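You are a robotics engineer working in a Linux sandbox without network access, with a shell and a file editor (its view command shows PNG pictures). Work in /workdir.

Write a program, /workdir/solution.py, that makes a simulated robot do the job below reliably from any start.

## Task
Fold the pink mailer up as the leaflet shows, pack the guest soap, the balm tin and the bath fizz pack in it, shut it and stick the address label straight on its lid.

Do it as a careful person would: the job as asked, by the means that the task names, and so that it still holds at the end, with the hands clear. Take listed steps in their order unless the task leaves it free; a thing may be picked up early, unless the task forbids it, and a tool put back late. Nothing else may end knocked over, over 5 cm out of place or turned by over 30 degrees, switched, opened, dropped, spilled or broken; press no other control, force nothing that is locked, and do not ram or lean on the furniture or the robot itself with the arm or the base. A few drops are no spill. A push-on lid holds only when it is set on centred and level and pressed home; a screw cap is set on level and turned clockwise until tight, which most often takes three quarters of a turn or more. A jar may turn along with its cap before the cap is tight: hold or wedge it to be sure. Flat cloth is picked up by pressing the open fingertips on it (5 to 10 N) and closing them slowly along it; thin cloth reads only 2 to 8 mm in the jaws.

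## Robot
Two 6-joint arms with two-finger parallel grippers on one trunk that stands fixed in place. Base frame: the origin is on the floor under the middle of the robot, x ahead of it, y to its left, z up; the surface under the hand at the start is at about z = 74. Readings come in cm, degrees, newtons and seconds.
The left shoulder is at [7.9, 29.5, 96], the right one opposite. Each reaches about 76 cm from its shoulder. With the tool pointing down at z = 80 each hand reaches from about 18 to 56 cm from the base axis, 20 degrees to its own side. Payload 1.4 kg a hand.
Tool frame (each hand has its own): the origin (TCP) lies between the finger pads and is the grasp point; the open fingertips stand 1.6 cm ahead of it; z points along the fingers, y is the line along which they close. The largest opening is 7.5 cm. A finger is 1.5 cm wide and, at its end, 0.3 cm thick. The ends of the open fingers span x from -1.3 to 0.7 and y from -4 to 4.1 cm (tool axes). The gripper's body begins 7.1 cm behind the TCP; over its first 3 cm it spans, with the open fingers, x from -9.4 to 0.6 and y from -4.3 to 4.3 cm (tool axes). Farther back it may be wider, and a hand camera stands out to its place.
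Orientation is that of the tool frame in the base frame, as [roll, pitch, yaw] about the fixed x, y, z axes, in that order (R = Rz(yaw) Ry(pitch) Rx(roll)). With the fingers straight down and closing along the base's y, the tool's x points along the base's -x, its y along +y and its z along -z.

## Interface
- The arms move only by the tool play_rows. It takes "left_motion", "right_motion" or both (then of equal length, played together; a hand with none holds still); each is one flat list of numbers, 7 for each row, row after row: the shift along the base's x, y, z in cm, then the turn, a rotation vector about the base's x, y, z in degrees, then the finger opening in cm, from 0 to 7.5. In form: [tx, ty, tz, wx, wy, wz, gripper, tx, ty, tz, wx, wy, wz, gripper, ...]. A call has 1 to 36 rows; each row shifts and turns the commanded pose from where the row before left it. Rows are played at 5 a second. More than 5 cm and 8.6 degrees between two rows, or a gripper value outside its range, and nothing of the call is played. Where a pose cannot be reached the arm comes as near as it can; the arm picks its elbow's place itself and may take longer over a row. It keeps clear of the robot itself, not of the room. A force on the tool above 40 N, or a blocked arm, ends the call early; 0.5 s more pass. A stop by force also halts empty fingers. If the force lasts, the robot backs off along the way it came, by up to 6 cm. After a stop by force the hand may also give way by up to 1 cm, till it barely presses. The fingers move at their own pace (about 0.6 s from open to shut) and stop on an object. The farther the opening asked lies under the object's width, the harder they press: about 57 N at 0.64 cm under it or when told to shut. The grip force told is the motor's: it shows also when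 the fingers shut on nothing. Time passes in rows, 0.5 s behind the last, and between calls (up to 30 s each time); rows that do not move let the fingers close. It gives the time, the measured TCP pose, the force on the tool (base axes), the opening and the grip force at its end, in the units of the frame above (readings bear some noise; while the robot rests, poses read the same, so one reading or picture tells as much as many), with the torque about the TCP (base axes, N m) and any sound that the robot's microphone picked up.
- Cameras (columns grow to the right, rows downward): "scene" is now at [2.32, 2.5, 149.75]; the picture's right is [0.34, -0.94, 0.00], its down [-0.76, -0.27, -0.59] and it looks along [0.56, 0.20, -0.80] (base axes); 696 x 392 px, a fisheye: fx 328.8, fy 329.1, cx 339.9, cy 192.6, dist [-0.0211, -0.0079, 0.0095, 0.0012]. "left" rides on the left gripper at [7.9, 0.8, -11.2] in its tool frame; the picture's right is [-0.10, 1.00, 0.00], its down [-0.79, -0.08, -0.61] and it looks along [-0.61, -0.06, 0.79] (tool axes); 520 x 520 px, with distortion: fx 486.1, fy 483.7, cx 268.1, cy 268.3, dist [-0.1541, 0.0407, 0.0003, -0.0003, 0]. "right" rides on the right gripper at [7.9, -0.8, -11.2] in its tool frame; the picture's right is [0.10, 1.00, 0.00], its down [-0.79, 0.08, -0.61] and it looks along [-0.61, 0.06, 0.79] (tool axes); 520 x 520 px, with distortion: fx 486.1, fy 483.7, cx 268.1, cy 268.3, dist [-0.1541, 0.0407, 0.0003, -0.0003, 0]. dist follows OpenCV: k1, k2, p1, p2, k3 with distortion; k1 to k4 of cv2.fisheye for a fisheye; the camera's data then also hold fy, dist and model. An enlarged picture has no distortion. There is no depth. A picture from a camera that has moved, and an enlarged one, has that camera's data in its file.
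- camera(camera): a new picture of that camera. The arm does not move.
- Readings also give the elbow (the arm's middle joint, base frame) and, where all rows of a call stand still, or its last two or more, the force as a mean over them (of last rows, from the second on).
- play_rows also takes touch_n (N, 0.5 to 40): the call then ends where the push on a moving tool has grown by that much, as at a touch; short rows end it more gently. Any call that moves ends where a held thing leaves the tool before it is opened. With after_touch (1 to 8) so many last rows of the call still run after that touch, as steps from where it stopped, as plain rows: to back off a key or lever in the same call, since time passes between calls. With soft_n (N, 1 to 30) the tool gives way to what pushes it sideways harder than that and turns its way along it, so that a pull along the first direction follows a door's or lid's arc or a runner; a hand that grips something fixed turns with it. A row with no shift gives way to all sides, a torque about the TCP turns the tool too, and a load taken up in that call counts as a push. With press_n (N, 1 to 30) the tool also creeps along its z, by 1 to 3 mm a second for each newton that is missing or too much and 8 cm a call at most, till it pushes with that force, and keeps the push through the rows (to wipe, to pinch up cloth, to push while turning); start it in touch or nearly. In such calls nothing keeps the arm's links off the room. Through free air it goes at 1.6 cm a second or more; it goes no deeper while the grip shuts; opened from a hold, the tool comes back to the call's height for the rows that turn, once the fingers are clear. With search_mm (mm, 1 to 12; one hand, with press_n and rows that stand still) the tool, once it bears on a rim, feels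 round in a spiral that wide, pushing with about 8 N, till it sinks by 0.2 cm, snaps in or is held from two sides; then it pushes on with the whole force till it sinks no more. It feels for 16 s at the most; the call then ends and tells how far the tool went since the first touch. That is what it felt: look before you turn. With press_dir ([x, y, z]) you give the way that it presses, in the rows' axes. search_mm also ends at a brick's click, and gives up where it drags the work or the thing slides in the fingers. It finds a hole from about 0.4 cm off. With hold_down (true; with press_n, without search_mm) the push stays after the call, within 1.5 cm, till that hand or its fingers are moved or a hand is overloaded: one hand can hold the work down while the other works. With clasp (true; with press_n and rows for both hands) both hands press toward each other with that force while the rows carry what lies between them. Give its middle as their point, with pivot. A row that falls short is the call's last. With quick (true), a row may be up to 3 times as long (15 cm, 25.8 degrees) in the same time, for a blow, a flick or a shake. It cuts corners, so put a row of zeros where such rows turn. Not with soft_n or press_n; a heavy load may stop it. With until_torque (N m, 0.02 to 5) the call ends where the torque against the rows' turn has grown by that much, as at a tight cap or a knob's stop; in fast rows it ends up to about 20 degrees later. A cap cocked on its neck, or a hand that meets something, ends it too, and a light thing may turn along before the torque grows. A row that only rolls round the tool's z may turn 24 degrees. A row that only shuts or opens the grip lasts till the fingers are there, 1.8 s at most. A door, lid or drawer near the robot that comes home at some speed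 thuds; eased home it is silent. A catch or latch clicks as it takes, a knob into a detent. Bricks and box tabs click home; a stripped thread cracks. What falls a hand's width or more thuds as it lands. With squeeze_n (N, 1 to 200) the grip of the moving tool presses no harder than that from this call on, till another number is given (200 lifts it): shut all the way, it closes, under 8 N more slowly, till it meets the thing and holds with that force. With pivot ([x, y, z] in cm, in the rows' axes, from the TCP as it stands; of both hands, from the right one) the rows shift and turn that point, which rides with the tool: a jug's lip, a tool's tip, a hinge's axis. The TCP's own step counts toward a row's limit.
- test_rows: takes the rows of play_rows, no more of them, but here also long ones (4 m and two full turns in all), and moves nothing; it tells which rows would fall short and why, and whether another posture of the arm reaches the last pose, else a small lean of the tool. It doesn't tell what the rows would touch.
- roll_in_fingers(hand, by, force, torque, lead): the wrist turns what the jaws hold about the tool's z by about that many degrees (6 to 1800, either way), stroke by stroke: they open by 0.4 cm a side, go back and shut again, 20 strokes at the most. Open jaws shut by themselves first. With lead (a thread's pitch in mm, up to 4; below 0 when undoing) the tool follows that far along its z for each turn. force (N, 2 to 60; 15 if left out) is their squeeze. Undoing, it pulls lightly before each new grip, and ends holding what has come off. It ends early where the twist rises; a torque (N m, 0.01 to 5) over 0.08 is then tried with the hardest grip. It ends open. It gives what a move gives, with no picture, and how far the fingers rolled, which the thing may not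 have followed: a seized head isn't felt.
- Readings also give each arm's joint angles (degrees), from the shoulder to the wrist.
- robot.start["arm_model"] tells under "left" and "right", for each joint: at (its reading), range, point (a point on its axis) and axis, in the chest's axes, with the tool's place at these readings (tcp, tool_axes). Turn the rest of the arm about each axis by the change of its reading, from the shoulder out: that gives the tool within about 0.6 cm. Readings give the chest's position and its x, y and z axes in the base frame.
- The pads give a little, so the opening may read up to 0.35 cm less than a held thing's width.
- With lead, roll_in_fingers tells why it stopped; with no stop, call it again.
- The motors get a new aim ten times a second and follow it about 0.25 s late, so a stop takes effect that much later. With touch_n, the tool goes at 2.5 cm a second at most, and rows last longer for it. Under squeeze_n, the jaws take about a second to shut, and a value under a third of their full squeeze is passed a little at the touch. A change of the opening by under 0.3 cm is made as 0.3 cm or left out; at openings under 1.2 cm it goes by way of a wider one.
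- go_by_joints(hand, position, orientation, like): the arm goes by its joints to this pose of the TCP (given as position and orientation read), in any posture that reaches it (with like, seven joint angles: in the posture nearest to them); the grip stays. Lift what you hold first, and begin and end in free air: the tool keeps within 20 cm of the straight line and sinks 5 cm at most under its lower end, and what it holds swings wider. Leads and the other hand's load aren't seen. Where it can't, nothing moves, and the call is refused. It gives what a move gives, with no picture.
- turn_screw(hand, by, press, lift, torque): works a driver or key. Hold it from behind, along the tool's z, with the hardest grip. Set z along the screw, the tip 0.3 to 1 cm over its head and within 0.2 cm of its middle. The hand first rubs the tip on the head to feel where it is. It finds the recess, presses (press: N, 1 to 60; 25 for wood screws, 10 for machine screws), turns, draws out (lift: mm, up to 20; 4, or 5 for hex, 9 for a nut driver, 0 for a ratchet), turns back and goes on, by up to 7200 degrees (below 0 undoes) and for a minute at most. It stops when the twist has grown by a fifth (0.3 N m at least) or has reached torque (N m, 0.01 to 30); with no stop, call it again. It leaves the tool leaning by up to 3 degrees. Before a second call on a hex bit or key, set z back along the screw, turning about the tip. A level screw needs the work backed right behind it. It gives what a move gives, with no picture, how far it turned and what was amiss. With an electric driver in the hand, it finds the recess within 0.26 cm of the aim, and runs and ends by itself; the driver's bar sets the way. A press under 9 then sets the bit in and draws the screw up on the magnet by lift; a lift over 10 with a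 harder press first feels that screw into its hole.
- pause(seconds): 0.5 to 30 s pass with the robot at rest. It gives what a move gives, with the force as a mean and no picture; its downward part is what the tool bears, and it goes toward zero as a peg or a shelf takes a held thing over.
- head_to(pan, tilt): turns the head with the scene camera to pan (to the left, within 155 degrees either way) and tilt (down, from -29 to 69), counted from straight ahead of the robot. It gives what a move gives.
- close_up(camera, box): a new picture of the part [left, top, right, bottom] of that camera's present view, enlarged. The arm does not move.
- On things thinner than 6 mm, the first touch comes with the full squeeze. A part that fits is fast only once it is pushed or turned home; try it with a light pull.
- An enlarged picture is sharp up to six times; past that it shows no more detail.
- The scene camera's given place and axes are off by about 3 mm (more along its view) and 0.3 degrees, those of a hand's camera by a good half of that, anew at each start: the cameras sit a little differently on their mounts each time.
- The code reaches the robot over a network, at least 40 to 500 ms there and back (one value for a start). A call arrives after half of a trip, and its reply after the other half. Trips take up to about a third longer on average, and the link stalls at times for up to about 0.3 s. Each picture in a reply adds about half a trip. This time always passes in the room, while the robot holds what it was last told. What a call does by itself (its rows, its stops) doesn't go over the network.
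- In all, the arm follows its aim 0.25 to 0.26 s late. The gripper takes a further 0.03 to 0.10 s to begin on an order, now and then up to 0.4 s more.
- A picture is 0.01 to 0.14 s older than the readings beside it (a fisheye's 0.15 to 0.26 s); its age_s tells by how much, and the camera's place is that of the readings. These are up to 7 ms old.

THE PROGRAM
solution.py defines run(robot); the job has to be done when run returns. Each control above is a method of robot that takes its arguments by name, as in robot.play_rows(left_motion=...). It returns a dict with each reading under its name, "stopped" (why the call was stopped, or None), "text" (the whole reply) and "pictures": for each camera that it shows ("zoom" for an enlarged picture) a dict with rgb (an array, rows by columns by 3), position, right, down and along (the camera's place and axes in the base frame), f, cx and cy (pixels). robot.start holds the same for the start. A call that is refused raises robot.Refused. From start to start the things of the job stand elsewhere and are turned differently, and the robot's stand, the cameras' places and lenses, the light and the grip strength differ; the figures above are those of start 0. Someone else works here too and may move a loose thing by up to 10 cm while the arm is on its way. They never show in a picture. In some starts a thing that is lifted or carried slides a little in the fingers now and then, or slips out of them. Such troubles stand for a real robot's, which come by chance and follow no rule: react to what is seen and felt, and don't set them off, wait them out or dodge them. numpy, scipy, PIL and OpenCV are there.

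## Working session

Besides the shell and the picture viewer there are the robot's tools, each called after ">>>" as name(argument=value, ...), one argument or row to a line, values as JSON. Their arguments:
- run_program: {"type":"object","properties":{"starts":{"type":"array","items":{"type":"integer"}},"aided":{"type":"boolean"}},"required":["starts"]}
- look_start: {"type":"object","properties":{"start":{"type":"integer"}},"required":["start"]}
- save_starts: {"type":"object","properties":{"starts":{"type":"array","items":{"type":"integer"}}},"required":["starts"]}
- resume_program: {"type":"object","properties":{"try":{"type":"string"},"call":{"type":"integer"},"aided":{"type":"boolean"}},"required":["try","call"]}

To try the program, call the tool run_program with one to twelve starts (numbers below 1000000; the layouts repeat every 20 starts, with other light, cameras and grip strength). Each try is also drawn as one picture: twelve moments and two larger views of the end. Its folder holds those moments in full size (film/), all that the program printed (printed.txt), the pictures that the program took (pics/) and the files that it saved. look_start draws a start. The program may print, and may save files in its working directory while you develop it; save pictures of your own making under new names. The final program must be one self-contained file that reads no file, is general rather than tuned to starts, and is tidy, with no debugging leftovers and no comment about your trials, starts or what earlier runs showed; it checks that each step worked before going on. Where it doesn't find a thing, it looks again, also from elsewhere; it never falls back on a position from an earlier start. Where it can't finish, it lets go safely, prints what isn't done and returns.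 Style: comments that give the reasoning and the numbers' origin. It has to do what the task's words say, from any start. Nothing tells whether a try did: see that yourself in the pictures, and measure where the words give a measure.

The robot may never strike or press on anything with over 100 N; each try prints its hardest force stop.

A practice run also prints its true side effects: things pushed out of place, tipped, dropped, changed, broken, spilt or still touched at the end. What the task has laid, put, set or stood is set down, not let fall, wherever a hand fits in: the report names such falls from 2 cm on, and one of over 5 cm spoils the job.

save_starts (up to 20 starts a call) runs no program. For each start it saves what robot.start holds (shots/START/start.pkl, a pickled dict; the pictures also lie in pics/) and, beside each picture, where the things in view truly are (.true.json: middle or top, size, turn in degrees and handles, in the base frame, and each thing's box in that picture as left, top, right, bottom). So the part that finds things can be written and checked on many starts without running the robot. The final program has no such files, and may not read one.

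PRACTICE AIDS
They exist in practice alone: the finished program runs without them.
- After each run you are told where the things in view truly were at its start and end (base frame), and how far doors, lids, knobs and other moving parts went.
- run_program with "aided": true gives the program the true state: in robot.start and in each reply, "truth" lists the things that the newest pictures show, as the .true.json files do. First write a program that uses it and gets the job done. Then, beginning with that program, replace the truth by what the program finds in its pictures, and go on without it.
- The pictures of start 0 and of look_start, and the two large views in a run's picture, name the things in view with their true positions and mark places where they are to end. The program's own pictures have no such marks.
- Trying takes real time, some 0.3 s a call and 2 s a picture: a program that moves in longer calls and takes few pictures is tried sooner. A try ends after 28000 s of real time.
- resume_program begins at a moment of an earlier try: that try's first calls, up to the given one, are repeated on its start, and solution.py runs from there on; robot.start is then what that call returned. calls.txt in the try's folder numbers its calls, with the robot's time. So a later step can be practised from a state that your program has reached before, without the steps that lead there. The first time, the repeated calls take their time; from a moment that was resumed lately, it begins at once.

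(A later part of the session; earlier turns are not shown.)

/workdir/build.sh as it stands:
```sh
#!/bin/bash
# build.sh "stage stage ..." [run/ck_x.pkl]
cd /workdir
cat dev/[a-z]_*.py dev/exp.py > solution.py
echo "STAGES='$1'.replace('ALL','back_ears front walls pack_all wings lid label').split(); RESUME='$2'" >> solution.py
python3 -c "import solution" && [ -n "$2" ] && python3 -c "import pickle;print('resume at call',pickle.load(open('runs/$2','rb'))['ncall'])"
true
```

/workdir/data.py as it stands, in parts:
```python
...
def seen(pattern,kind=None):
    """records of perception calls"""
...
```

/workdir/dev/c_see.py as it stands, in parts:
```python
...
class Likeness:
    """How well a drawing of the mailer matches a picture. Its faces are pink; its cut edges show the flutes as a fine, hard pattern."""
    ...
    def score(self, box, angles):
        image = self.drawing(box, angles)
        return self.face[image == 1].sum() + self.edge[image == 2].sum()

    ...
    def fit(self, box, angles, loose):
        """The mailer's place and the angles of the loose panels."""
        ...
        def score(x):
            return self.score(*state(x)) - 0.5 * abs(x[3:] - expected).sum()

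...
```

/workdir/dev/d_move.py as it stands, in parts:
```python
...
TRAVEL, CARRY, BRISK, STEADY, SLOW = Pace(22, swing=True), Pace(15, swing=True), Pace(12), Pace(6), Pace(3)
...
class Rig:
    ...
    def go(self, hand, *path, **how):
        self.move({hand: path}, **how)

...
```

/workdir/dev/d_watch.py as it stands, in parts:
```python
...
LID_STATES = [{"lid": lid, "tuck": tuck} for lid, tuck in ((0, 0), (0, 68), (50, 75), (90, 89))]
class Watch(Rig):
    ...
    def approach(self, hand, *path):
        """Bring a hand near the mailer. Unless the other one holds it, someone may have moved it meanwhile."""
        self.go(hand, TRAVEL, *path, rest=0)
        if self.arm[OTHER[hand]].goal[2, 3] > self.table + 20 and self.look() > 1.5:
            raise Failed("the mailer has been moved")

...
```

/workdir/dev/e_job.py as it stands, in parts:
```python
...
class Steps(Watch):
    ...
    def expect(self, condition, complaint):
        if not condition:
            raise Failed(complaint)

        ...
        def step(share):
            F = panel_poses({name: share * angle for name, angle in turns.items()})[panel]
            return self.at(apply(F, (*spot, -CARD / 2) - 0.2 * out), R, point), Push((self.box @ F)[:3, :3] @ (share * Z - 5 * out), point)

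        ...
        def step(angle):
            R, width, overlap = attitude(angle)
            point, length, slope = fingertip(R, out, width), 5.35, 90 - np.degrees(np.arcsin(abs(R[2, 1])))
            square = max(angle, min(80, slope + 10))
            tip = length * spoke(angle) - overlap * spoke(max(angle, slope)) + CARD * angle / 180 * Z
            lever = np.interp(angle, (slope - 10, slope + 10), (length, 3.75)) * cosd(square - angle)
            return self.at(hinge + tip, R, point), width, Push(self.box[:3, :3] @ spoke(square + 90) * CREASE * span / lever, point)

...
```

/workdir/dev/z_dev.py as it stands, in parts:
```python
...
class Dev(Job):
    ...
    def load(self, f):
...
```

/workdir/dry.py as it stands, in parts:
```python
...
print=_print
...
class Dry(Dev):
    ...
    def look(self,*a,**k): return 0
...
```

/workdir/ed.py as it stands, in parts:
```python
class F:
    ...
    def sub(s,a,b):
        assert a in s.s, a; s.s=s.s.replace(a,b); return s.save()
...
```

View /workdir/pics/m.png

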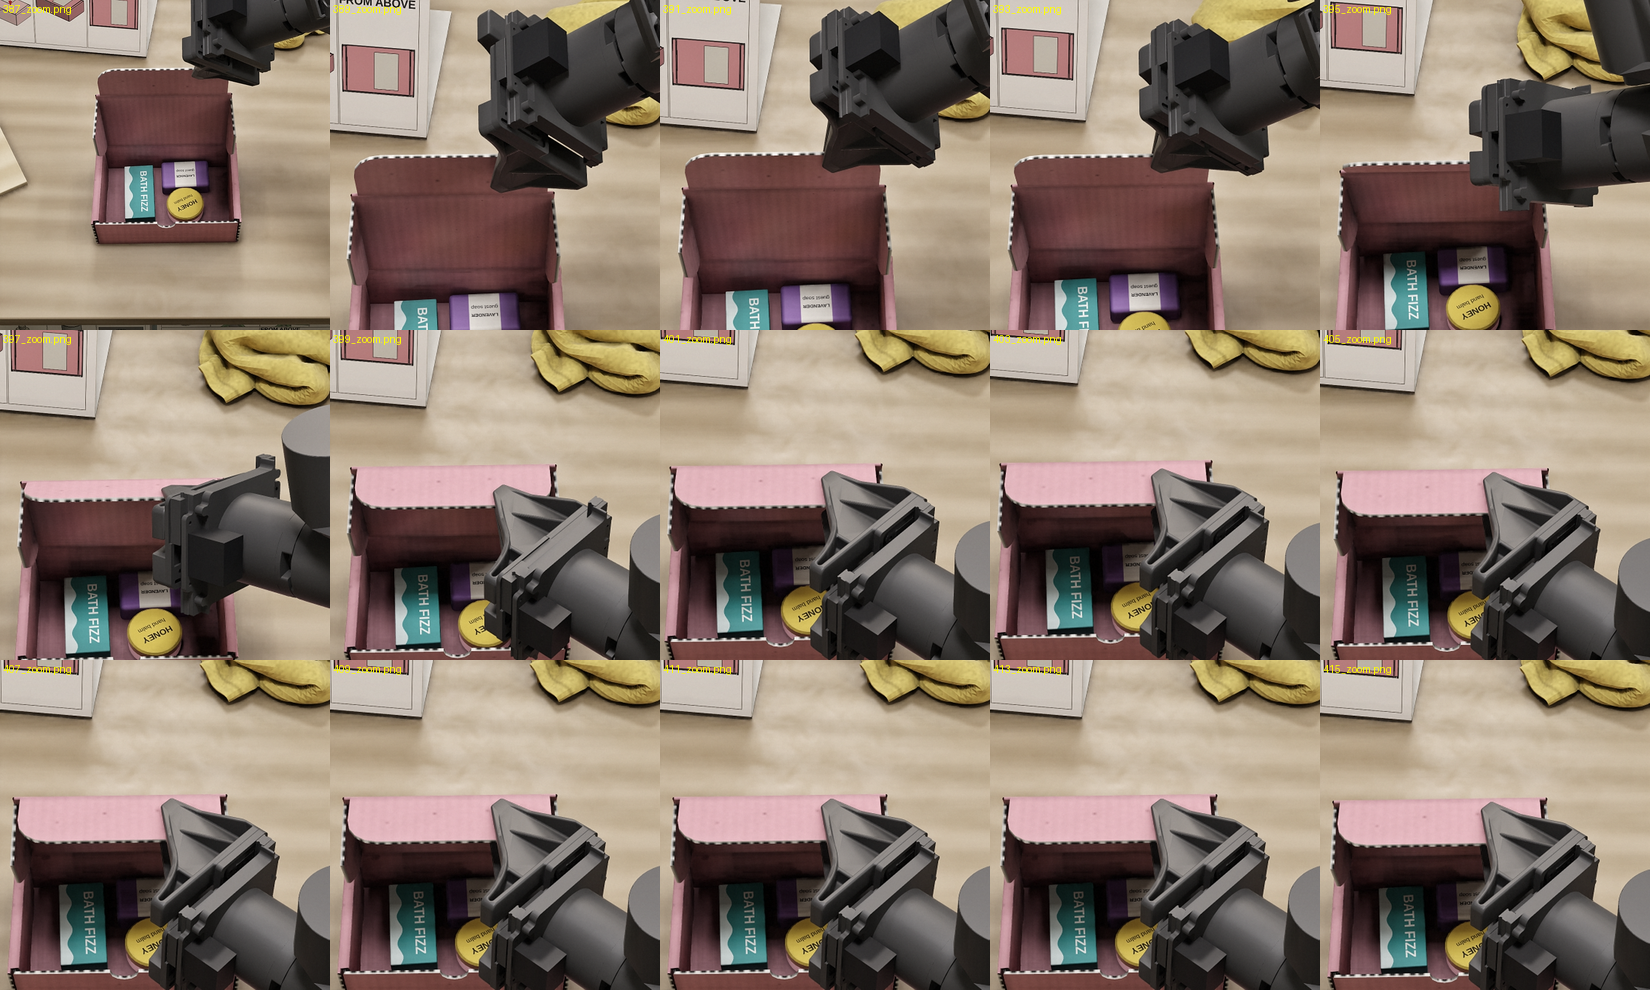

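```bash
cd /workdir && cat data.py; cat > /tmp/lidm.py <<'E'
exec(open('/workdir/data.py').read())
import glob,pickle
for f in sorted(glob.glob('runs/14[0-6]_start*/seen.pkl')):
    R=[]
    with open(f,'rb') as g:
        try:
            while 1: R.append(pickle.load(g))
        except EOFError: pass
    R=[r for r in R if r['kind']=='look']
    out=[]
    for a,b in zip(R,R[1:]):
        if a['stage']=='lid' and a['angles']['tuck'] in (107,127):
            t=a['truth'].get('pink mailer lid',{}).get('now',0); tt=a['truth'].get('pink mailer tuck flap',{}).get('now',0)
            out.append(f"[{a['angles']['tuck']} B{a['angles']['back']:.0f} true {t:.0f}/{tt:.0f} next {b['angles']['lid']:.0f}]")
    if out: print(f.split('/')[1],*out)
E
python3 /tmp/lidm.py
```

```text
"""offline data: exec(open('data.py').read())"""
import sys,glob
_argv=sys.argv; sys.argv=['x']; exec(open('/workdir/dry.py').read().split("if __name__")[0]); sys.argv=_argv
from PIL import Image, ImageDraw
def load_view(f):
    d=json.load(open(f[:-4]+'.json')); d['rgb']=np.array(Image.open(f).convert('RGB')); return View(d)
def pname(n): return n[12:].replace(' wall','').replace('lid wing','wing').replace(' flap','')
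def looks(run):
    """(picture, job with arms, true box, true angles, fresh angle names) for each look of a run"""
    d=f'/workdir/runs/{run}'
    j=Dry(R0); j.load(sorted(glob.glob(d+'/ck_*.pkl'),key=os.path.getmtime)[-1])
    arms=[]
    with open(d+'/arms.pkl','rb') as f:
        try:
            while 1: arms.append(pickle.load(f))
        except EOFError: pass
    tr={n:t for n,p,t in map(json.loads,open(d+'/truths.jsonl'))}
    LONG={v:pname('pink mailer '+k) for k,v in SHORT.items()}
    for l in open(d+'/log.txt'):
        m=re.match(r'(\d+) @\S* (\d+) ',l)
        if not m: continue
        n=int(m[1]); t={x['name']:x for x in tr.get(n) or []}
        a=[x for x in arms if x[0]<n]
        if 'pink mailer' not in t or not a: continue
        for h in HANDS: j.arm[h].__dict__.update(a[-1][1][h])
        ang=dict.fromkeys(PANELS,0.)
        for k,v in re.findall(r'(tuck flap|\w+)[=~](-?\d+)',l): ang[LONG.get(k,'tuck')]=float(v)
        fresh=[pname(k) for k,x in t.items() if 'now' in x]
        ang|={pname(k):x['now'] for k,x in t.items() if 'now' in x}
        v=load_view(glob.glob(f'{d}/pics/{m[2]}_zoom.png')[0]); v.T=v.T@j.scene_mount
        b=t['pink mailer']; j.truth=t
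        yield m[2],v,j,level(*b['centre'][:2],j.table,b['yaw']+90),ang,fresh
def sheet(ims,cols,w,out='/workdir/pics/m.png'):
    ims=[Image.fromarray(np.clip(i,0,255).astype(np.uint8)).convert('RGB') for i in ims]
    h=int(w*ims[0].size[1]/ims[0].size[0]); o=Image.new('RGB',(cols*w,-(-len(ims)//cols)*h))
    for k,i in enumerate(ims): o.paste(i.resize((w,h),Image.LANCZOS),(k%cols*w,k//cols*h))
    o.save(out)
def at_call(run,n,ck=None):
    """job (arms as at call n) and the view taken by call n, and its truth"""
    d=f'/workdir/runs/{run}'; j=Dry(R0)
    cks=[(pickle.load(open(f,'rb'))['ncall'],f) for f in glob.glob(d+'/ck_*.pkl')]; j.load(max(c for c in cks if c[0]<=n)[1])
    with open(d+'/arms.pkl','rb') as f:
        try:
            while (x:=pickle.load(f))[0]<n:
                for h in HANDS: j.arm[h].__dict__.update(x[1][h])
                j.box=x[2]
        except EOFError: pass
    _,p,t=[x for x in map(json.loads,open(d+'/truths.jsonl')) if x[0]==n][0]
    v=load_view(f'{d}/pics/{p}'); cam=p[4:-4]
    if cam in HANDS: a=j.arm[cam]; v.T=a.now@inv(a.read)@v.T@a.mount
    else: v.T=v.T@j.scene_mount
    return j,v,{x['name']:x for x in t or []}
def outline(im,v,pts,c=(255,0,0)):
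    cv2.polylines(im,[cv2.convexHull(v.project(pts).astype(np.float32)).astype(np.int32)],True,c,1); return im
def arms(run):
    out={}
    with open(f'/workdir/runs/{run}/arms.pkl','rb') as f:
        try:
            while 1: x=pickle.load(f); out[x[0]]=x
        except EOFError: pass
    return out

def seen(pattern,kind=None):
    """records of perception calls"""
    for f in sorted(glob.glob(f'/workdir/runs/{pattern}/seen.pkl')):
        with open(f,'rb') as h:
            while 1:
                try: d=pickle.load(h)
                except EOFError: break
                if kind and d['kind']!=kind: continue
                v=View.__new__(View); v.__dict__.update(d['view']); v.rgb=cv2.imdecode(d['jpg'],1)[...,::-1].astype(np.float32)
                d['view']=v; d['run']=f.split('/')[-2]
                m=d['truth'].get('pink mailer')
                if m: d['tbox']=level(*m['centre'][:2],d['table'],m['yaw']+90); d['tang']=dict.fromkeys(PANELS,0.)|{pname(k):x['now'] for k,x in d['truth'].items() if 'now' in x}
                yield __import__('types').SimpleNamespace(**d)
140_start231 [107 B88 true 1/118 next 4] [127 B88 true 2/128 next 90]
140_start237 [107 B88 true -0/66 next 1] [107 B88 true -0/66 next 0] [107 B88 true 3/124 next 6] [127 B88 true 3/131 next 90]
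141_start227 [107 B88 true 6/88 next 4] [127 B88 true 5/114 next 90]
141_start246 [107 B88 true -0/64 next 2] [107 B88 true -0/64 next -0] [107 B88 true 1/124 next 3] [127 B88 true 2/127 next 90]
141_start62 [107 B88 true 2/107 next 5] [127 B88 true 5/120 next 90]
141_start70 [107 B88 true 4/110 next 6] [127 B88 true 4/121 next 90]
141_start71 [107 B88 true 3/116 next 6] [127 B88 true 3/126 next 90]
141_start73 [107 B88 true 2/116 next 4] [127 B88 true 4/129 next 90]
141_start75 [107 B88 true 4/109 next 5] [127 B88 true 4/123 next 90]
141_start76 [107 B88 true 0/107 next -0] [127 B88 true 1/131 next 90]
141_start78 [107 B88 true 3/94 next 6] [127 B88 true 4/121 next 90]
141_start82 [107 B88 true 3/112 next 5] [127 B88 true 4/127 next 90]
142_start77 [107 B88 true 1/114 next 1] [127 B88 true 3/125 next 90]
142_start79 [107 B88 true 2/111 next 4] [127 B88 true 4/123 next 90]
142_start80 [107 B88 true 4/102 next 6] [127 B88 true 4/124 next 90]
142_start81 [107 B88 true 4/117 next 6] [127 B88 true 4/126 next 90]
142_start84 [107 B88 true 0/114 next 0] [127 B88 true 2/129 next 90]
142_start85 [107 B88 true 4/108 next 6] [127 B88 true 5/121 next 90]
142_start87 [107 B88 true 4/118 next 5] [127 B88 true 4/126 next 90]
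142_start88 [107 B88 true 3/110 next 6] [127 B88 true 4/122 next 90]
146_start207 [107 B88 true 3/115 next 0] [127 B88 true 3/128 next 90]
146_start89 [107 B88 true 2/106 next 4] [127 B88 true 4/122 next 90]
146_start90 [107 B88 true 4/106 next 6] [127 B88 true 4/121 next 90]
146_start91 [107 B88 true 4/106 next 6] [127 B88 true 5/118 next 90]
146_start92 [107 B88 true 4/112 next 6] [127 B88 true 2/126 next 90]
146_start93 [107 B88 true 3/104 next 6] [127 B88 true 4/120 next 90]
146_start94 [107 B88 true 1/117 next 3] [127 B88 true 3/127 next 90]
146_start95 [107 B88 true 3/110 next 5] [127 B88 true 4/127 next 90]
146_start96 [107 B88 true 1/120 next -3] [127 B88 true 1/133 next 90]
146_start97 [107 B88 true 1/104 next 1] [127 B88 true 2/135 next 90]
146_start98 [107 B88 true 1/107 next 2] [127 B88 true 2/131 next 90]
146_start99 [107 B88 true 20/57 next 23] [127 B88 true 20/30 next 90]
```

```bash
cd /workdir && cat ed.py && cat > /tmp/e.py <<'E'
from ed import F
F('e_').sub('''        """A push on a flap would bend the lid instead, so its crease is begun by a twist; then the outer finger pushes it past square."""
        turn = min(78, start + 10)
        self.approach(hand, step(X, start - 12, min(78, start + 24), 4, 0, 7.5))
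        self.go(hand, STEADY, step(X, start - 35, turn, 4, 0, 3.4), step(X, start, turn, 0, 0, 2.8), 0, 0,
                *(step(X, angle, angle, 0, share, 2.8) for angle in np.linspace(min(78, start + 15), 78, 4)), step(X, 80, 78, 3, 0.8, 3), 3, rest=0)
''','''        """A push on a flap would bend the lid instead, so its crease is begun by a twist, which also draws the lid upright; then the outer finger
        pushes it past square. The push stays on while the jaws open, or the flap's edge would slide along the pad."""
        turn = min(78, start + 10)
        self.approach(hand, step(X, start - 12, min(78, start + 24), 4, 0, 7.5))
        pinch = step(X, start - 35, turn, 4, 0, 3.4), step(X, start, turn, 0, 0, 2.8), 0, 0
        self.angles["lid"] = 0
        self.go(hand, STEADY, *pinch, *(step(X, angle, angle, 0, share, 2.8) for angle in np.linspace(min(78, start + 15), 78, 4)),
                step(X, 80, 78, 3, max(share, 0.8), 3), 3, rest=0)
''').sub('''        if self.angles["lid"] > 25 or not''','''        if self.angles["lid"] > 13 or not''').sub('''        self.angles["tuck"] = 127
        self.look("lid")
''','''        self.angles["tuck"] = 127
        self.look("lid")
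        self.expect(self.angles["lid"] < 15, "the lid's end is not between the fingers")
''')
E
PYTHONPATH=. python3 /tmp/e.py && ./build.sh "lid" 146_start99/ck_wings.pkl
```

```text
class F:
    def __init__(s,p): s.p=p if '/' in p or p.endswith('.py') else __import__('glob').glob(f'/workdir/dev/{p}*.py')[0]; s.s=open(s.p).read()
    def cut(s,a,b,new):
        i=s.s.index(a); k=s.s.index(b,i+1) if b else len(s.s); s.s=s.s[:i]+new+s.s[k:]; return s.save()
    def sub(s,a,b):
        assert a in s.s, a; s.s=s.s.replace(a,b); return s.save()
    def save(s): open(s.p,'w').write(s.s); return s
resume at call 337
```

>>> resume_program(
  try="146_start99",
  call=337,
  aided=true,
)

```text
start 99: the program ran to its end; ended at 1003 s after 116 calls; force stops 0; side effects: none; picture: runs/148_start99/film.png
truly, at the start (base frame, cm): pink mailer middle [41.0, -3.0, 74.1], turned -110.0 degrees; guest soap middle [62.7, 36.0, 75.9], turned 119.0 degrees; pink mailer inside top [41.4, -3.2, 74.3], turned -110.0 degrees; balm tin middle [55.9, 32.2, 75.8], turned 119.0 degrees; bath fizz pack middle [49.1, 28.5, 76.0], turned 119.0 degrees; address label middle [44.6, -40.4, 81.5], turned -69.0 degrees; pink mailer right front ear middle [29.6, -10.6, 74.1], turned to -0.0 degrees (shut 90.0, open 0.0); pink mailer front wall middle [33.2, -0.2, 74.1], turned to 0.0 degrees (shut 90.0, open 0.0); pink mailer right outer wall middle [37.1, -13.9, 74.1], turned to -0.0 degrees (shut 90.0, open 0.0); pink mailer right wall top middle [36.1, -16.7, 74.1], turned to 0.0 degrees (shut 90.0, open 0.0); pink mailer right inner wall middle [35.1, -19.4, 74.1], turned to 0.0 degrees (shut 90.0, open 0.0); pink mailer left front ear middle [37.0, 10.0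, 74.1], turned to -0.0 degrees (shut 90.0, open 0.0); pink mailer right back ear middle [44.9, -16.1, 74.1], turned to 0.0 degrees (shut 90.0, open 0.0); pink mailer back wall middle [48.8, -5.9, 74.1], turned to -0.0 degrees (shut 90.0, open 0.0); pink mailer left outer wall middle [44.9, 7.8, 74.1], turned to -0.0 degrees (shut 90.0, open 0.0); pink mailer left wall top middle [45.9, 10.6, 74.1], turned to 0.0 degrees (shut 90.0, open 0.0)
truly, at the end (base frame, cm): pink mailer middle [51.6, 3.6, 74.1], turned -83.0 degrees; address label middle [44.6, -40.4, 81.5], turned -69.0 degrees; label feeder middle [48.2, -39.0, 77.7], turned -69.0 degrees; gift board middle [55.9, 32.2, 74.4], turned 119.0 degrees
truly, parts that move: pink mailer right front ear turns from 90 (shut) to 0 (open) degrees: -0 at the start, -0 to 89.5 on the way, 89.5 at the end; pink mailer front wall turns from 90 (shut) to 0 (open) degrees: 0 at the start, 0 to 89.6 on the way, 89.3 at the end; pink mailer right outer wall turns from 90 (shut) to 0 (open) degrees: -0 at the start, -0 to 89.6 on the way, 89.6 at the end; pink mailer right wall top turns from 90 (shut) to 0 (open) degrees: 0 at the start, 0 to 79.7 on the way, 79.7 at the end; pink mailer right inner wall turns from 90 (shut) to 0 (open) degrees: 0 at the start, 0 to 99.4 on the way, 99.4 at the end; pink mailer left front ear turns from 90 (shut) to 0 (open) degrees: -0 at the start, -0 to 89.6 on the way, 89.5 at the end; pink mailer right back ear turns from 90 (shut) to 0 (open) degrees: 0 at the start, 0 to 0 on the way, 0 at the end; pink mailer back wall turns from 90 (shut) to 0 (open) degrees: -0 at the start, -0 to 91.4 on the way, 91.2 at the end
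```

```bash
cd /workdir && ./LL 148_start99
```

```text
338 r[ 6.1 -3.7 23.6] e[-0.2 0.1 -0.1] r[0 1 0] f[1.2 0.3 0.1] w4.0/0 box[-0.4 -0. 0.1] -0/0 Lid=4
339 @ 388 box[-0.4 -0. 0.1] -0/0 Lid=4
340 r[ 2.8 -3.9 16.1] e[-0.3 -0.1 -0.9] r[-1 2 0] f[ 2.1 0.3 -3.7] w3.1/2 box[ 0.5 -0. 0.1] -0/0 Lid=13 tuck flap=64
341 r[ 2.8 -3.9 16.1] e[-0.2 -0.1 -0.3] r[0 1 0] f[ 3.1 1.1 -3.9] w3.1/2
342 r[ 3.7 -3.4 15.9] e[0.1 0.4 1.1] r[ 1 -1 0] f[-0.4 -1.4 -3.8] w3.1/2 box[0.6 0.1 0.1] -0/0 Lid=13 tuck flap=66
343 r[ 3.7 -3.5 15.9] e[0.1 0.3 1. ] r[ 1 -1 0] f[-0. -1.3 -4.9] w3.1/3
344 r[ 3.5 -3.5 15.7] e[-0. 0.3 0.9] r[ 1 -1 0] f[ 2.1 -0.3 -6. ] w3.1/4 box[0.6 0.1 0.2] -0/0 Lid=14 tuck flap=65
345 r[ 3.5 -3.5 15.7] e[-0. 0.3 0.8] r[ 1 -1 0] f[ 2.5 -0. -6.3] w3.1/3 box[0.6 0.1 0.2] -0/0 Lid=15 tuck flap=65
346 r[ 3.5 -3.5 15.7] e[-0. 0.3 0.8] r[ 1 -1 0] f[ 2.7 0. -6.3] w3.1/4 box[0.6 0.1 0.1] -0/0 Lid=15 tuck flap=65
347 r[ 3.6 -3.6 15.8] e[0.1 0.2 1. ] r[ 1 -1 0] f[ 1.6 -0. -4.8] w3.1/1 box[0.6 0.1 0.1] -0/0 Lid=15 tuck flap=64
   SEE 348 [-0.   0.1 -0.4] tuck:64>107
348 @ 397 box[-0.4 0. 0.1] -0/0 Lid=15 tuck flap=64
349 r[ -1.9 -11.2 19.5] e[0.2 0.1 1.2] r[ 1 -2 -1] f[-3.2 -2.1 0.6] w3.0/0 box[-0.4 0. 0.1] -0/0 Lid=6 tuck flap=35
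350 r[-22.5 -48.3 22.8] e[0.3 0.1 0.4] r[-1 -1 0] f[-1.1 -0.4 -3.8] w3.0/0 box[-0.4 0. 0.1] -0/0 Lid~6 tuck flap~35
Mishap while trying to shut the lid: the tuck is not held bent.
351 @ 400 box[-0.4 0.1 0.1] -0/0 Lid~6 tuck flap~35
352 r[ 1.2 -3.7 22.4] e[-0.2 0.1 -0.9] r[-1 2 0] f[-4. -3.1 3.2] w3.9/0 box[-0.4 0.1 0.1] -0/0 Lid=6 tuck flap=35
353 @ 402 box[-0.4 0. 0.1] -0/0 Lid=6 tuck flap=35
354 r[ 2.9 -3.9 16.2] e[-0.2 -0.1 -0.7] r[0 2 0] f[ 1.8 0.1 -4. ] w3.0/2 box[ 0.1 -0.2 0.1] 1/0 Lid=10 tuck flap=67
355 r[ 2.9 -3.9 16.3] e[-0.1 -0.1 -0.2] r[0 1 0] f[ 2.2 0.5 -3.6] w3.0/2 box[ 0.1 -0.2 0.1] 1/0 Lid=10 tuck flap=68
356 r[ 3.7 -3.5 16.1] e[0.1 0.3 1.3] r[ 1 -2 0] f[ 1. -0.5 -4.5] w3.1/2 box[ 0.1 -0.2 0.1] 1/0 Lid=10 tuck flap=70
357 r[ 3.6 -3.5 16. ] e[0.1 0.3 1.1] r[ 1 -2 0] f[ 1.6 -0.4 -5.6] w3.1/4 box[ 0.1 -0.2 0.2] 1/0 Lid=10 tuck flap=70
358 r[ 3.6 -3.5 15.9] e[0. 0.3 1. ] r[ 1 -2 0] f[ 2.1 -0.3 -6.4] w3.1/3 box[ 0.1 -0.2 0.2] 1/0 Lid=10 tuck flap=71
359 r[ 3.6 -3.5 15.9] e[0. 0.3 1. ] r[ 1 -2 0] f[ 2.2 -0.2 -6.4] w3.1/4
360 r[ 3.6 -3.5 15.9] e[0. 0.3 1. ] r[ 1 -2 0] f[ 2.2 -0.2 -6.4] w3.1/4
361 r[ 3.7 -3.6 16. ] e[0.2 0.2 1.2] r[ 1 -2 0] f[ 1.2 -0.3 -4.9] w3.1/2 box[ 0.1 -0.2 0.1] 1/0 Lid=10 tuck flap=70
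   SEE 362 [-0.   0.2 -0.7] tuck:70>107
362 @ 412 box[-0.4 -0.1 0.1] 0/0 Lid=10 tuck flap=70
363 l[ 3.3 14.3 20. ] e[-2.2 12.8 5.6] r[ 9 11 24] f[ 0.6 -0.2 1.3] w4.9/0 box[-0.4 -0.1 0.1] 0/0 Lid=10 tuck flap=69
364 l[ 5. 0.8 14.2] e[-0.5 -0.7 -0.3] r[-1 0 -1] f[-0.8 2.6 0.5] w2.9/0 box[-0.2 -0.1 0.1] 0/0 Lid=23 tuck flap=50
365 r[ -1.7 -11. 17.9] e[0.1 0.1 0.8] r[ 1 -1 0] f[-1.9 -1.3 0.7] w3.0/0 box[-1.3 -0.3 0.1] -1/0 Lid=18 tuck flap=38
366 r[-23.7 -48. 22.7] e[ 0.2 -0. 0.3] r[ 0 -1 0] f[-0.7 -0.1 -2.2] w3.0/0 box[-1.5 -0.2 0.1] -1/0 Lid=17 tuck flap=38
   SEE 367 [-0.   0.1  0.1] tuck:38>127
367 @ 417 box[-0.4 0.1 0.1] -1/0 Lid=17 tuck flap=38
Mishap while trying to shut the lid: the lid's end is not between the fingers.
368 l[ 4.5 0.8 20.4] e[-0. -0.3 -0.2] r[ 0 -1 0] f[-1.1 1.8 1.8] w7.5/0 box[-2.6 0.1 0.1] 2/0 Lid=9 tuck flap=38
369 l[-20.2 44. 22.5] e[-0. -0.2 0.1] r[1 0 0] f[-0.2 0.2 0.5] w7.5/0 box[-2.6 0.1 0.1] 2/0 Lid~9 tuck flap~38
370 @ 420 box[-0.3 0.1 0.1] -1/0 Lid~9 tuck flap~38
371 r[-0.1 -4.1 21.8] e[-0.3 -0.3 -1.1] r[-1 2 0] f[1.4 1. 0.6] w3.9/0 box[-0.3 0.1 0.1] -1/0 Lid=9 tuck flap=38
372 @ 423 box[-0.3 -0.1 0.1] -1/0 Lid=9 tuck flap=38
373 r[ 3.1 -4. 16.2] e[-0. -0.2 -0.7] r[-1 2 0] f[ 0.6 -0.3 -3.4] w3.0/2 box[ 0.2 -0.2 0.1] -1/0 Lid=10 tuck flap=68
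374 r[ 3.1 -4. 16.2] e[ 0. -0.2 -0.2] r[0 1 0] f[ 1.2 0.4 -3.2] w3.0/2
375 r[ 3.7 -3.7 16.1] e[0.2 0.1 1.2] r[ 1 -1 0] f[ 0.6 -0.3 -4. ] w3.1/2 box[ 0.2 -0.2 0.2] -1/0 Lid=10 tuck flap=70
376 r[ 3.7 -3.8 15.9] e[0.2 0. 1.1] r[ 1 -2 0] f[ 1.5 0. -5.3] w3.1/3
377 r[ 3.7 -3.8 15.8] e[0.1 0. 1. ] r[ 1 -2 0] f[ 2.2 0.2 -6.4] w3.1/4 box[ 0.2 -0.2 0.2] -1/0 Lid=10 tuck flap=71
378 r[ 3.7 -3.7 15.8] e[0.1 0.1 0.9] r[ 1 -1 0] f[ 2.2 0.2 -6.4] w3.1/4
379 r[ 3.7 -3.7 15.8] e[0.1 0.1 0.9] r[ 1 -1 0] f[ 2.2 0.2 -6.4] w3.1/4
380 r[ 3.8 -3.8 16. ] e[ 0.3 -0. 1.1] r[ 1 -1 0] f[ 0.9 -0.1 -4.7] w3.0/3 box[ 0.2 -0.2 0.1] -1/0 Lid=10 tuck flap=69
   SEE 381 [-0.1  0.2 -0.4] tuck:69>107
381 @ 432 box[-0.3 -0. 0.1] -0/0 Lid=10 tuck flap=69
382 l[ 4.9 0.9 14.2] e[-0.5 -0.6 -0.2] r[-1 0 -1] f[-0.4 2.3 0.1] w2.9/0 box[ 0. -0. 0.1] 1/0 Lid=25 tuck flap=49
383 r[ -1.4 -11.2 17.9] e[ 0.3 -0.1 0.9] r[ 1 -1 -1] f[-0.8 -0.1 -0.3] w3.0/0 box[-2. -1.1 0.1] -4/0 Lid=17 tuck flap=39
384 r[-22.8 -46.8 22.7] e[ 0.1 -0.1 0.3] r[-1 -1 1] f[-0.4 0.2 -1.9] w3.0/0 box[-2. -1.1 0.1] -4/0 Lid=16 tuck flap=39
   SEE 385 [-0.1  0.  -0.4] tuck:39>127
385 @ 436 box[-0.3 0.1 0.1] -0/0 Lid=16 tuck flap=39
Mishap while trying to shut the lid: the lid's end is not between the fingers.
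386 l[ 4.7 1.9 20.5] e[ 0. -0.5 0.1] r[ 0 -1 0] f[-0.9 2.1 1.9] w7.5/0 box[-2.6 0. 0.1] 4/0 Lid=10 tuck flap=39
387 l[-18. 45. 22.6] e[ 0.1 -0.1 0.2] r[ 0 0 -1] f[-0.3 0.1 -1. ] w7.5/0 box[-2.6 0. 0.1] 4/0 Lid~10 tuck flap~39
388 @ 440 box[-0.3 0.2 0.1] -1/0 Lid~10 tuck flap~39
   best lid 2.5 [(46.5, 3.5, 0), 'left'] {}
389 l[-1.7 8.3 8.7] e[-0.7 -0.2 -0.4] r[0 1 0] f[ 4.2 -0.1 -4.6] w3.4/0 box[-0.3 0.2 0.1] -1/0 Lid=9 tuck flap=39
390 @ 442 box[-0.3 0.2 0.1] -1/0 Lid=9 tuck flap=39
391 l[-1.5 8.3 2.7] e[-0.6 -0.2 -0.4] r[ 1 1 -1] f[ 3.9 -0.1 -5. ] w3.4/0 box[-0.3 0.2 0.1] -1/0 Lid=7 tuck flap~39
392 l[-1.5 8.3 2.7] e[-0.5 -0.2 -0.4] r[ 0 1 -1] f[ 3.3 0.1 -4.3] w0.9/57 box[-0.3 -0.3 0.1] -1/0 Lid=7 tuck flap~39
393 l[-2.3 8.4 3.7] e[-0.8 -0.1 -0.7] r[ 1 1 -1] f[ 2.7 0.8 -14.4] w0.9/57
394 @ 446 box[-0.2 0.2 0.1] -0/0 Lid=7 tuck flap=39
395 l[ 3.9 12. 3.7] e[-1.2 0.1 -0.7] r[1 2 0] f[ 4.2 0.3 -16.4] w0.9/57 box[5.3 3.2 0.1] -4/0 Lid=8 tuck flap=39
396 @ 448 box[-0.4 0.2 0.1] 0/0 Lid=8 tuck flap~39
397 l[-1.9 8.4 8.7] e[ 0.1 -0.4 0.3] r[ 0 -1 0] f[ 2.8 0.2 -4.4] w4.0/0 box[-0.5 0.2 0.1] 0/0 Lid=7 tuck flap=38
398 l[-21.2 42.1 22.4] e[ 0. -0.3 0. ] r[1 0 0] f[-0.3 0.4 1.7] w4.0/0 box[-0.5 0.2 0.1] 0/0 Lid~7 tuck flap~38
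399 @ 451 box[-0.3 0.1 0.1] -1/0 Lid~7 tuck flap~38
400 r[ 0.9 -4.1 21.8] e[-0.2 -0.3 -1.3] r[-1 2 0] f[-2.1 -1.2 2.2] w3.9/0 box[-0.3 0.1 0.1] -1/0 Lid=7 tuck flap=38
401 @ 453 box[-0.3 -0. 0.1] -0/0 Lid=7 tuck flap=38
402 r[ 3.1 -4.2 16. ] e[ 0. -0.4 -0.9] r[-1 2 0] f[-0.3 -0.6 -3.3] w3.0/2 box[ 1.5 -0.4 0.1] 3/0 Lid=16 tuck flap=61
403 r[ 3.2 -4.2 16. ] e[ 0.1 -0.4 -0.4] r[0 1 0] f[ 0.5 0.1 -3.2] w3.0/2 box[ 1.5 -0.4 0.1] 3/0 Lid=16 tuck flap=62
404 r[ 3.8 -3.8 15.9] e[0.3 0. 1. ] r[ 0 -1 0] f[-0.1 -0.6 -3.7] w3.0/2 box[ 1.9 -0.2 0.1] 3/0 Lid=17 tuck flap=63
405 r[ 3.8 -3.8 15.8] e[0.3 0. 0.9] r[ 0 -1 0] f[ 0.3 -0.5 -4.6] w3.0/2 box[ 1.9 -0.2 0.1] 3/0 Lid=17 tuck flap=64
406 r[ 3.8 -3.8 15.7] e[0.3 0. 0.8] r[ 0 -1 0] f[ 0.9 -0.3 -5.4] w3.0/3 box[ 1.9 -0.2 0.1] 3/0 Lid=17 tuck flap=65
407 r[ 3.9 -3.9 15.8] e[ 0.3 -0.1 0.9] r[ 0 -1 -1] f[-0. -0.6 -4.6] w3.0/2
   SEE 408 [-0.1  0.2 -0.4] tuck:65>107
408 @ 461 box[-0.3 -0.1 0.1] 0/0 Lid=17 tuck flap=65
409 r[ -2.9 -11.6 19.1] e[ 0.3 -0.3 0.9] r[ 1 -1 -1] f[ 1. 1.4 -0.4] w3.0/0 box[-0.4 -0.2 0.1] 0/0 Lid=9 tuck flap=39
410 r[-25.4 -48.4 22.6] e[ 0.3 -0. 0.2] r[-1 -1 0] f[-0.8 -0.1 -1.5] w3.0/0 box[-0.4 -0.2 0.1] 0/0 Lid~9 tuck flap~39
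Mishap while trying to shut the lid: the tuck is not held bent.
411 @ 464 box[-0.4 0.1 0.1] -1/0 Lid~9 tuck flap~39
412 r[ 0.1 -4. 21.7] e[-0.3 -0.2 -1.2] r[-1 2 0] f[-0.3 -0.1 1.1] w3.9/0 box[-0.4 0.1 0.1] -1/0 Lid=9 tuck flap=39
413 @ 466 box[-0.3 -0.1 0.1] -0/0 Lid=9 tuck flap=39
414 r[ 3. -3.8 16.5] e[-0.1 -0. -0.4] r[0 1 0] f[ 1.3 -0.1 -3.9] w3.0/2 box[ 0.6 -0.3 0.4] -0/3 Lid=8 tuck flap=75
415 r[ 3. -3.8 16.5] e[-0. -0. 0.1] r[0 0 0] f[ 1.5 0.1 -3.6] w3.0/2
416 r[ 3.7 -3.6 16.2] e[0.2 0.2 1.4] r[ 1 -2 0] f[ 1. -0.3 -4.7] w3.0/2 box[ 0.6 -0.2 0.5] -0/4 Lid=8 tuck flap=81
417 r[ 3.7 -3.7 15.7] e[0.1 0.1 0.8] r[ 0 -1 0] f[ 1.4 -0.3 -5.7] w3.1/2 box[ 0.6 -0.2 0.5] -0/4 Lid=8 tuck flap=92
418 r[ 3.7 -3.8 15.7] e[0.2 0. 0.9] r[ 0 -1 0] f[ 0.7 -0.4 -4.9] w3.0/2
   SEE 419 [ 0.7  0.3 -0.9] tuck:92>107
419 @ 472 box[-1.1 -0.1 0.5] 1/4 Lid=8 tuck flap=92
420 l[ 4.3 1.1 14.6] e[-1.2 -0.4 0.2] r[-1 2 0] f[ 1.1 0.8 -1.2] w2.9/1 box[ 1. -0.3 0.1] 5/0 Lid=18 tuck flap=107
421 r[ -2.4 -11.4 17.8] e[ 0.3 -0. 1. ] r[ 1 -1 -1] f[-2.4 -1.1 0.3] w3.0/0 box[ 1. -0.3 0.1] 5/0 Lid=17 tuck flap=105
422 r[-26.7 -48.4 22.8] e[0.2 0. 0.4] r[ 0 -1 1] f[-0.6 -0. -3.3] w3.0/0
   SEE 423 [ 0.   0.2 -0.2] tuck:105>127
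423 @ 477 box[-0.4 0. 0.1] -0/0 Lid=17 tuck flap=105
Mishap while trying to shut the lid: the lid's end is not between the fingers.
424 l[ 1.4 0.4 21.1] e[-0.2 -0.4 -0.2] r[-1 0 0] f[-0.7 2. 1.4] w7.5/0 box[-0.4 0. 0.1] -0/0 Lid=10 tuck flap=61
425 l[-20.6 45.5 22.6] e[ 0. -0.1 0.2] r[0 0 0] f[-0.2 0. -1.2] w7.5/0 box[-0.4 0. 0.1] -0/0 Lid~10 tuck flap~61
426 @ 480 box[-0.4 0.1 0.1] -0/0 Lid~10 tuck flap~61
   best lid 2.5 [(51.2, 3.4, 7), 'left'] {'reach': 1.4}
427 r[ -4.1 -37.7 13.3] e[ -2.5 -33.9 -8.1] r[ 26 59 -63] f[ 2.8 -1. -2.6] w3.6/0 box[-0.4 0.1 0.1] -0/0 Lid=10 tuck flap=61
428 r[-1.7 -4. 20.9] e[-0. -0.2 -0.5] r[0 1 0] f[1. 0.9 0.6] w3.9/0 box[-0.4 0.1 0.1] -0/0 Lid=10 tuck flap=61
429 @ 483 box[-0.4 -0. 0.1] -0/0 Lid=10 tuck flap=61
430 r[ 3.1 -4.2 16.1] e[ 0. -0.4 -0.9] r[-1 2 0] f[ 2.7 1.1 -4.2] w3.0/2 box[-0. -0.2 0.1] -0/0 Lid=10 tuck flap=69
431 r[ 3.1 -4.2 16.1] e[ 0.1 -0.4 -0.3] r[0 1 0] f[ 3. 1.5 -3.9] w3.0/2 box[-0. -0.2 0.2] -0/0 Lid=10 tuck flap=70
432 r[ 4. -4.1 16.1] e[ 0.5 -0.3 1.2] r[ 0 -2 -1] f[ 0.6 0.4 -4.3] w3.1/2 box[-0. -0.1 0.3] -0/1 Lid=8 tuck flap=75
433 r[ 4. -4.1 16. ] e[ 0.5 -0.3 1.1] r[ 0 -2 -1] f[ 1.3 0.6 -5.3] w3.1/4 box[-0. -0.1 0.3] -0/1 Lid=8 tuck flap=76
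434 r[ 4. -4.1 15.9] e[ 0.5 -0.3 1. ] r[ 0 -2 -1] f[ 1.3 0.4 -6. ] w3.1/4 box[-0. -0.1 0.3] -0/1 Lid=8 tuck flap=77
435 r[ 4. -4.1 15.8] e[ 0.5 -0.3 1. ] r[ 0 -2 -1] f[ 1.4 0.3 -6.5] w3.1/3 box[-0. -0.1 0.3] -0/1 Lid=8 tuck flap=78
436 r[ 4. -4.1 15.8] e[ 0.5 -0.3 1. ] r[ 0 -2 -1] f[ 1.4 0.3 -6.5] w3.1/4 box[-0. -0.2 0.2] -0/1 Lid=8 tuck flap=78
437 r[ 4. -4.1 16. ] e[ 0.5 -0.3 1.1] r[ 0 -2 -1] f[ 0.9 0.3 -5.2] w3.0/2 box[-0. -0.2 0.2] -0/0 Lid=8 tuck flap=78
   SEE 438 [ 0.   0.2 -0.2] tuck:78>107
438 @ 492 box[-0.4 -0. 0.2] -0/0 Lid=8 tuck flap=78
439 l[ 4.5 1. 14.8] e[-1. -0.5 0.4] r[-1 1 0] f[ 0.2 1.7 -0. ] w3.0/0 box[-0.3 -0.1 0.2] 1/0 Lid=8 tuck flap=117
440 r[ -0.7 -11.7 18.7] e[ 0.4 -0.2 0.7] r[ 0 -1 -1] f[-2.2 -0.6 -0.1] w3.0/0 box[-0.3 -0.1 0.1] 1/0 Lid=9 tuck flap=116
441 r[ -5.7 -38.9 12.4] e[ 26.9 6.7 -10. ] r[-24 -41 75] f[-3. 0.2 3. ] w3.0/0 box[-0.3 -0.1 0.1] 1/0 Lid=9 tuck flap=116
442 r[-32.4 -45.6 22.8] e[0.3 0. 0.4] r[-1 -1 1] f[-0.8 -0. -2.9] w3.0/0 box[-0.3 -0.1 0.1] 1/0 Lid=9 tuck flap=116
443 @ 498 box[-0.4 0.1 0.1] 0/0 Lid=9 tuck flap=116
444 l[-3.3 1.5 8.2] e[-0.5 -0. -0.3] r[0 1 0] f[ 4.9 -3.1 -4.7] w3.2/0 box[-0. 0.3 0.1] -1/0 Lid=72 tuck flap=106
445 l[-3.2 1.3 7.9] e[-0.2 -0.2 -0. ] r[ 0 -1 0] f[-5.9 6.1 4.8] w4.5/1 box[-0. 0.3 0.1] -1/0 Lid=75 tuck flap=100
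446 l[-4.1 1.4 4.9] e[-0.7 -0.1 -0.7] r[1 1 0] f[-3.4 5.2 -4.2] w4.5/2 box[-0. 0.3 0.1] -1/0 Lid=91 tuck flap=88
447 l[-6.5 0.7 17.1] e[-0.1 -0.3 0.3] r[ 0 -1 0] f[-2.2 3.5 3.7] w4.5/0 box[-0. 0.3 0.1] -1/0 Lid=91 tuck flap=88
448 l[-20.8 45.7 22.4] e[-0.1 -0.2 0. ] r[ 1 0 -1] f[0. 0.1 1.6] w4.5/0 box[-0. 0.3 0.1] -1/0 Lid~91 tuck flap~88
449 @ 504 box[-0.4 -0. 0.1] -0/0 Lid~91 tuck flap~88
450 l[-0.2 13.7 8.8] e[-0.2 -0.3 -0.2] r[0 0 0] f[-0.9 2. 3.2] w7.2/0 box[-0.4 -0. 0.1] -0/0 Lid=91 tuck flap=88
   lid 87
452 l[-21.4 45.1 22.5] e[ 0.1 -0.3 0.1] r[ 0 -1 -1] f[-0.3 0.3 0.9] w7.2/0 box[-0.4 -0. 0.1] -0/0 Lid~91 tuck flap~88
== lid done: call 452 t 1000.1
```

```bash
cd /workdir && sed -n '/^class Likeness/,/^def /p' dev/c_see.py | head -90; cat > /tmp/lidm.py <<'E'
exec(open('/workdir/data.py').read())
for r in seen('14[0-8]_start*','look'):
    if r.stage=='lid' and r.angles['tuck'] in (107,127):
        L=Likeness(r.view,r.wood,r.hiding)
        fits=[L.fit(r.box,r.angles|g,('lid','tuck')) for g in [{}]+LID_STATES[:2]]
        b,a=max(fits,key=lambda f:L.score(*f))
        print(r.run,r.angles['tuck'],f"true {r.tang['lid']:.0f}/{r.tang['tuck']:.0f} seen {a['lid']:.0f}/{a['tuck']:.0f}", '<<<' if abs(a['tuck']-r.tang['tuck'])>10 else '')
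E
python3 /tmp/lidm.py | paste - - | column -t | cut -c1-150
```

```text
class Likeness:
    """How well a drawing of the mailer matches a picture. Its faces are pink; its cut edges show the flutes as a fine, hard pattern."""

    def __init__(self, view, wood, hiding):
        self.view = view.halved()
        grey, square = np.log(cv2.GaussianBlur(view.rgb[..., 1], (0, 0), 0.7) + 15), np.ones((7, 7))
        rough = cv2.morphologyEx(grey, cv2.MORPH_CLOSE, square) - cv2.morphologyEx(grey, cv2.MORPH_OPEN, square)
        free = 1 - cv2.dilate(shadow(self.view, hiding), square)
        pink = np.clip((pinkness(self.view.rgb, wood) - 0.5) / 0.3, -1, 1).astype(np.float32)
        closed = cv2.morphologyEx(pink, cv2.MORPH_CLOSE, square[:5, :5])
        self.face = pink * free
        self.edge = cv2.GaussianBlur(np.clip(halved(rough) / 0.2 - 0.4, 0, 3) + closed - pink - 1, (0, 0), 0.7) * free

    def drawing(self, box, angles):
        """1 on faces and 2 on cut edges; the higher panels cover the lower."""
        image = np.zeros(self.face.shape, np.uint8)
        poses, seen = panel_poses(angles), inv(self.view.T) @ box
        for name in sorted(PANELS, key=lambda name: apply(poses[name], SHAPES[name][0])[:, 2].mean()):
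            (corners, strips, facing), T = SHAPES[name], seen @ poses[name]
            fill(image, self.view.pixels(apply(T, corners)), 1)
            for strip in self.view.pixels(apply(T, strips[facing @ unit(inv(T)[:3, 3]) > 0.55])):
                fill(image, strip, 2)
        return image

    def score(self, box, angles):
        image = self.drawing(box, angles)
        return self.face[image == 1].sum() + self.edge[image == 2].sum()

    def share(self, box, angles):
        """The share of the drawn faces that is pink in the picture."""
        seen = self.face[self.drawing(box, angles) == 1]
        return (seen > 0).sum() / max(1, np.count_nonzero(seen))

    def placed(self, box, angles):
        """The best match anywhere in the picture; one that lies far from the expected place must be clearly better."""
        found = [box]
        for turn in range(-40, 41, 8):
            turned = box @ pose(rot(Z, turn))
            overlap = cv2.matchTemplate(np.pad(self.face, 90), (self.drawing(turned, angles) > 0).astype(np.float32), cv2.TM_CCORR)
            turned[:3, 3] = self.view.on_level(self.view.project(box[:3, 3]) + cv2.minMaxLoc(overlap)[3] - 90, box[2, 3])
            found.append(turned)
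        return max(found, key=lambda place: self.score(place, angles) - 150 * min(8, apart(place, box)))

    def fit(self, box, angles, loose):
        """The mailer's place and the angles of the loose panels."""
        def state(x):
            return box @ level(x[0], x[1], 0, x[2]), angles | dict(zip(loose, x[3:] + coupling * x[0]))

        def score(x):
            return self.score(*state(x)) - 0.5 * abs(x[3:] - expected).sum()

        # The upright lid (16 cm with its tuck) leans by 3.6 degrees against each cm of shift, so that its top edge keeps its match.
        expected, coupling = np.array([angles[name] for name in loose]), np.array([3.6 * (name == "lid") for name in loose])
        box, x = self.placed(box, angles), np.r_[0., 0, 0, expected]
        for _ in range(2):
            for k, name in enumerate(loose, 3):
                x = max([x] + [np.r_[x[:k], angle, x[k + 1:]] for angle in range(-60 * ("front ear" in name), 121, 2)], key=score)
            x, _ = climb(score, x, [0.4, 0.4, 2] + [4] * len(loose))
        return state(x)


LABEL, TIN, UPTURNED = "address label", "balm tin", "upturned tin"
# Length, width (across which they are gripped) and height, measured in enlarged pictures. Only the tin's lid is yellow.
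GIFTS = {"guest soap": (4.0, 6.2, 2.2), "bath fizz pack": (7.8, 3.8, 2.4), TIN: (4.7, 4.7, 2.1)}
BODIES = {name: block((-a / 2, a / 2), (-b / 2, b / 2), (0, c)) for name, (a, b, c) in (GIFTS | {LABEL: (9, 6, 0)}).items()}
BODIES[TIN] = drum((0, 0, 0), (0, 0, 2.1), 2.35, 24)
COLOURED = BODIES | {TIN: drum((0, 0, 1.2), (0, 0, 2.1), 2.35, 24), UPTURNED: BODIES[TIN]}
GLOSSY = {TIN: COLOURED[TIN][24:], UPTURNED: drum((0, 0, 0.9), (0, 0, 2.1), 2.35, 24)}
# In the label's frame: the label's first 2.7 cm jut out over the feeder's edge.
FEEDER = block((-1.8, 9.7), (-6, 6), (-7.5, 0))
BOARD = block((-11.5, 11.5), (-6, 6), (0, 0.8))


def colours(rgb, wood):bash: column: command not found
```

```bash
cd /workdir && python3 /tmp/lidm.py | sed 's/_start/_/' | paste - - - | cut -c1-170
```

```text
140_231 107 true 1/118 seen 2/110 	140_231 127 true 2/128 seen 4/127 	140_237 107 true -0/66 seen 0/66 
140_237 107 true -0/66 seen 0/66 	140_237 107 true 3/124 seen 5/-2 <<<	140_237 127 true 3/131 seen 6/-14 <<<
141_227 107 true 6/88 seen 10/-4 <<<	141_227 127 true 5/114 seen 7/127 <<<	141_246 107 true -0/64 seen 1/62 
141_246 107 true -0/64 seen 2/61 	141_246 107 true 1/124 seen 3/110 <<<	141_246 127 true 2/127 seen 4/127 
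141_62 107 true 2/107 seen 5/108 	141_62 127 true 5/120 seen 7/127 	141_70 107 true 4/110 seen 7/106 
141_70 127 true 4/121 seen 6/127 	141_71 107 true 3/116 seen 5/108 	141_71 127 true 3/126 seen 6/127 
141_73 107 true 2/116 seen 4/108 	141_73 127 true 4/129 seen 6/127 	141_75 107 true 4/109 seen 5/108 
141_75 127 true 4/123 seen 6/127 	141_76 107 true 0/107 seen -0/114 	141_76 127 true 1/131 seen 0/20 <<<
141_78 107 true 3/94 seen 4/109 <<<	141_78 127 true 4/121 seen 5/108 <<<	141_82 107 true 3/112 seen 5/107 
141_82 127 true 4/127 seen 6/127 	142_77 107 true 1/114 seen 2/111 	142_77 127 true 3/125 seen 4/127 
142_79 107 true 2/111 seen 4/109 	142_79 127 true 4/123 seen 7/127 	142_80 107 true 4/102 seen 6/107 
142_80 127 true 4/124 seen 6/127 	142_81 107 true 4/117 seen 6/108 	142_81 127 true 4/126 seen 7/106 <<<
142_84 107 true 0/114 seen 1/112 	142_84 127 true 2/129 seen 0/127 	142_85 107 true 4/108 seen 5/108 
142_85 127 true 5/121 seen 7/106 <<<	142_87 107 true 4/118 seen 7/-4 <<<	142_87 127 true 4/126 seen 6/127 
142_88 107 true 3/110 seen 5/108 	142_88 127 true 4/122 seen 7/127 	146_207 107 true 3/115 seen 7/-1 <<<
146_207 127 true 3/128 seen 4/127 	146_89 107 true 2/106 seen 4/110 	146_89 127 true 4/122 seen 5/108 <<<
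146_90 107 true 4/106 seen 5/108 	146_90 127 true 4/121 seen 7/106 <<<	146_91 107 true 4/106 seen 6/107 
146_91 127 true 5/118 seen 7/106 <<<	146_92 107 true 4/112 seen 5/108 	146_92 127 true 2/126 seen 4/127 
146_93 107 true 3/104 seen 6/107 	146_93 127 true 4/120 seen 6/127 	146_94 107 true 1/117 seen 3/110 
146_94 127 true 3/127 seen 5/127 	146_95 107 true 3/110 seen 5/108 	146_95 127 true 4/127 seen 5/127 
146_96 107 true 1/120 seen -1/114 	146_96 127 true 1/133 seen -0/22 <<<	146_97 107 true 1/104 seen 4/11 <<<
146_97 127 true 2/135 seen 5/2 <<<	146_98 107 true 1/107 seen 2/111 	146_98 127 true 2/131 seen 4/110 <<<
146_99 107 true 20/57 seen 23/54 	146_99 127 true 20/30 seen 23/29 	148_99 107 true 15/64 seen 15/66 
148_99 107 true 6/35 seen 10/34 	148_99 107 true 10/70 seen 12/66 	148_99 127 true 17/38 seen 21/37 
148_99 127 true 9/38 seen 13/37 	148_99 107 true 10/69 seen 11/67 	148_99 127 true 16/39 seen 20/36 
148_99 127 true 10/39 seen 15/36 	148_99 107 true 17/65 seen 18/62 	148_99 107 true 9/39 seen 12/40 
148_99 107 true 8/92 seen 8/107 <<<	148_99 127 true 17/105 seen 17/127 <<<	148_99 127 true 10/61 seen 12/58 
148_99 107 true 8/78 seen 9/75 	148_99 127 true 9/116 seen 10/127 <<<	
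```

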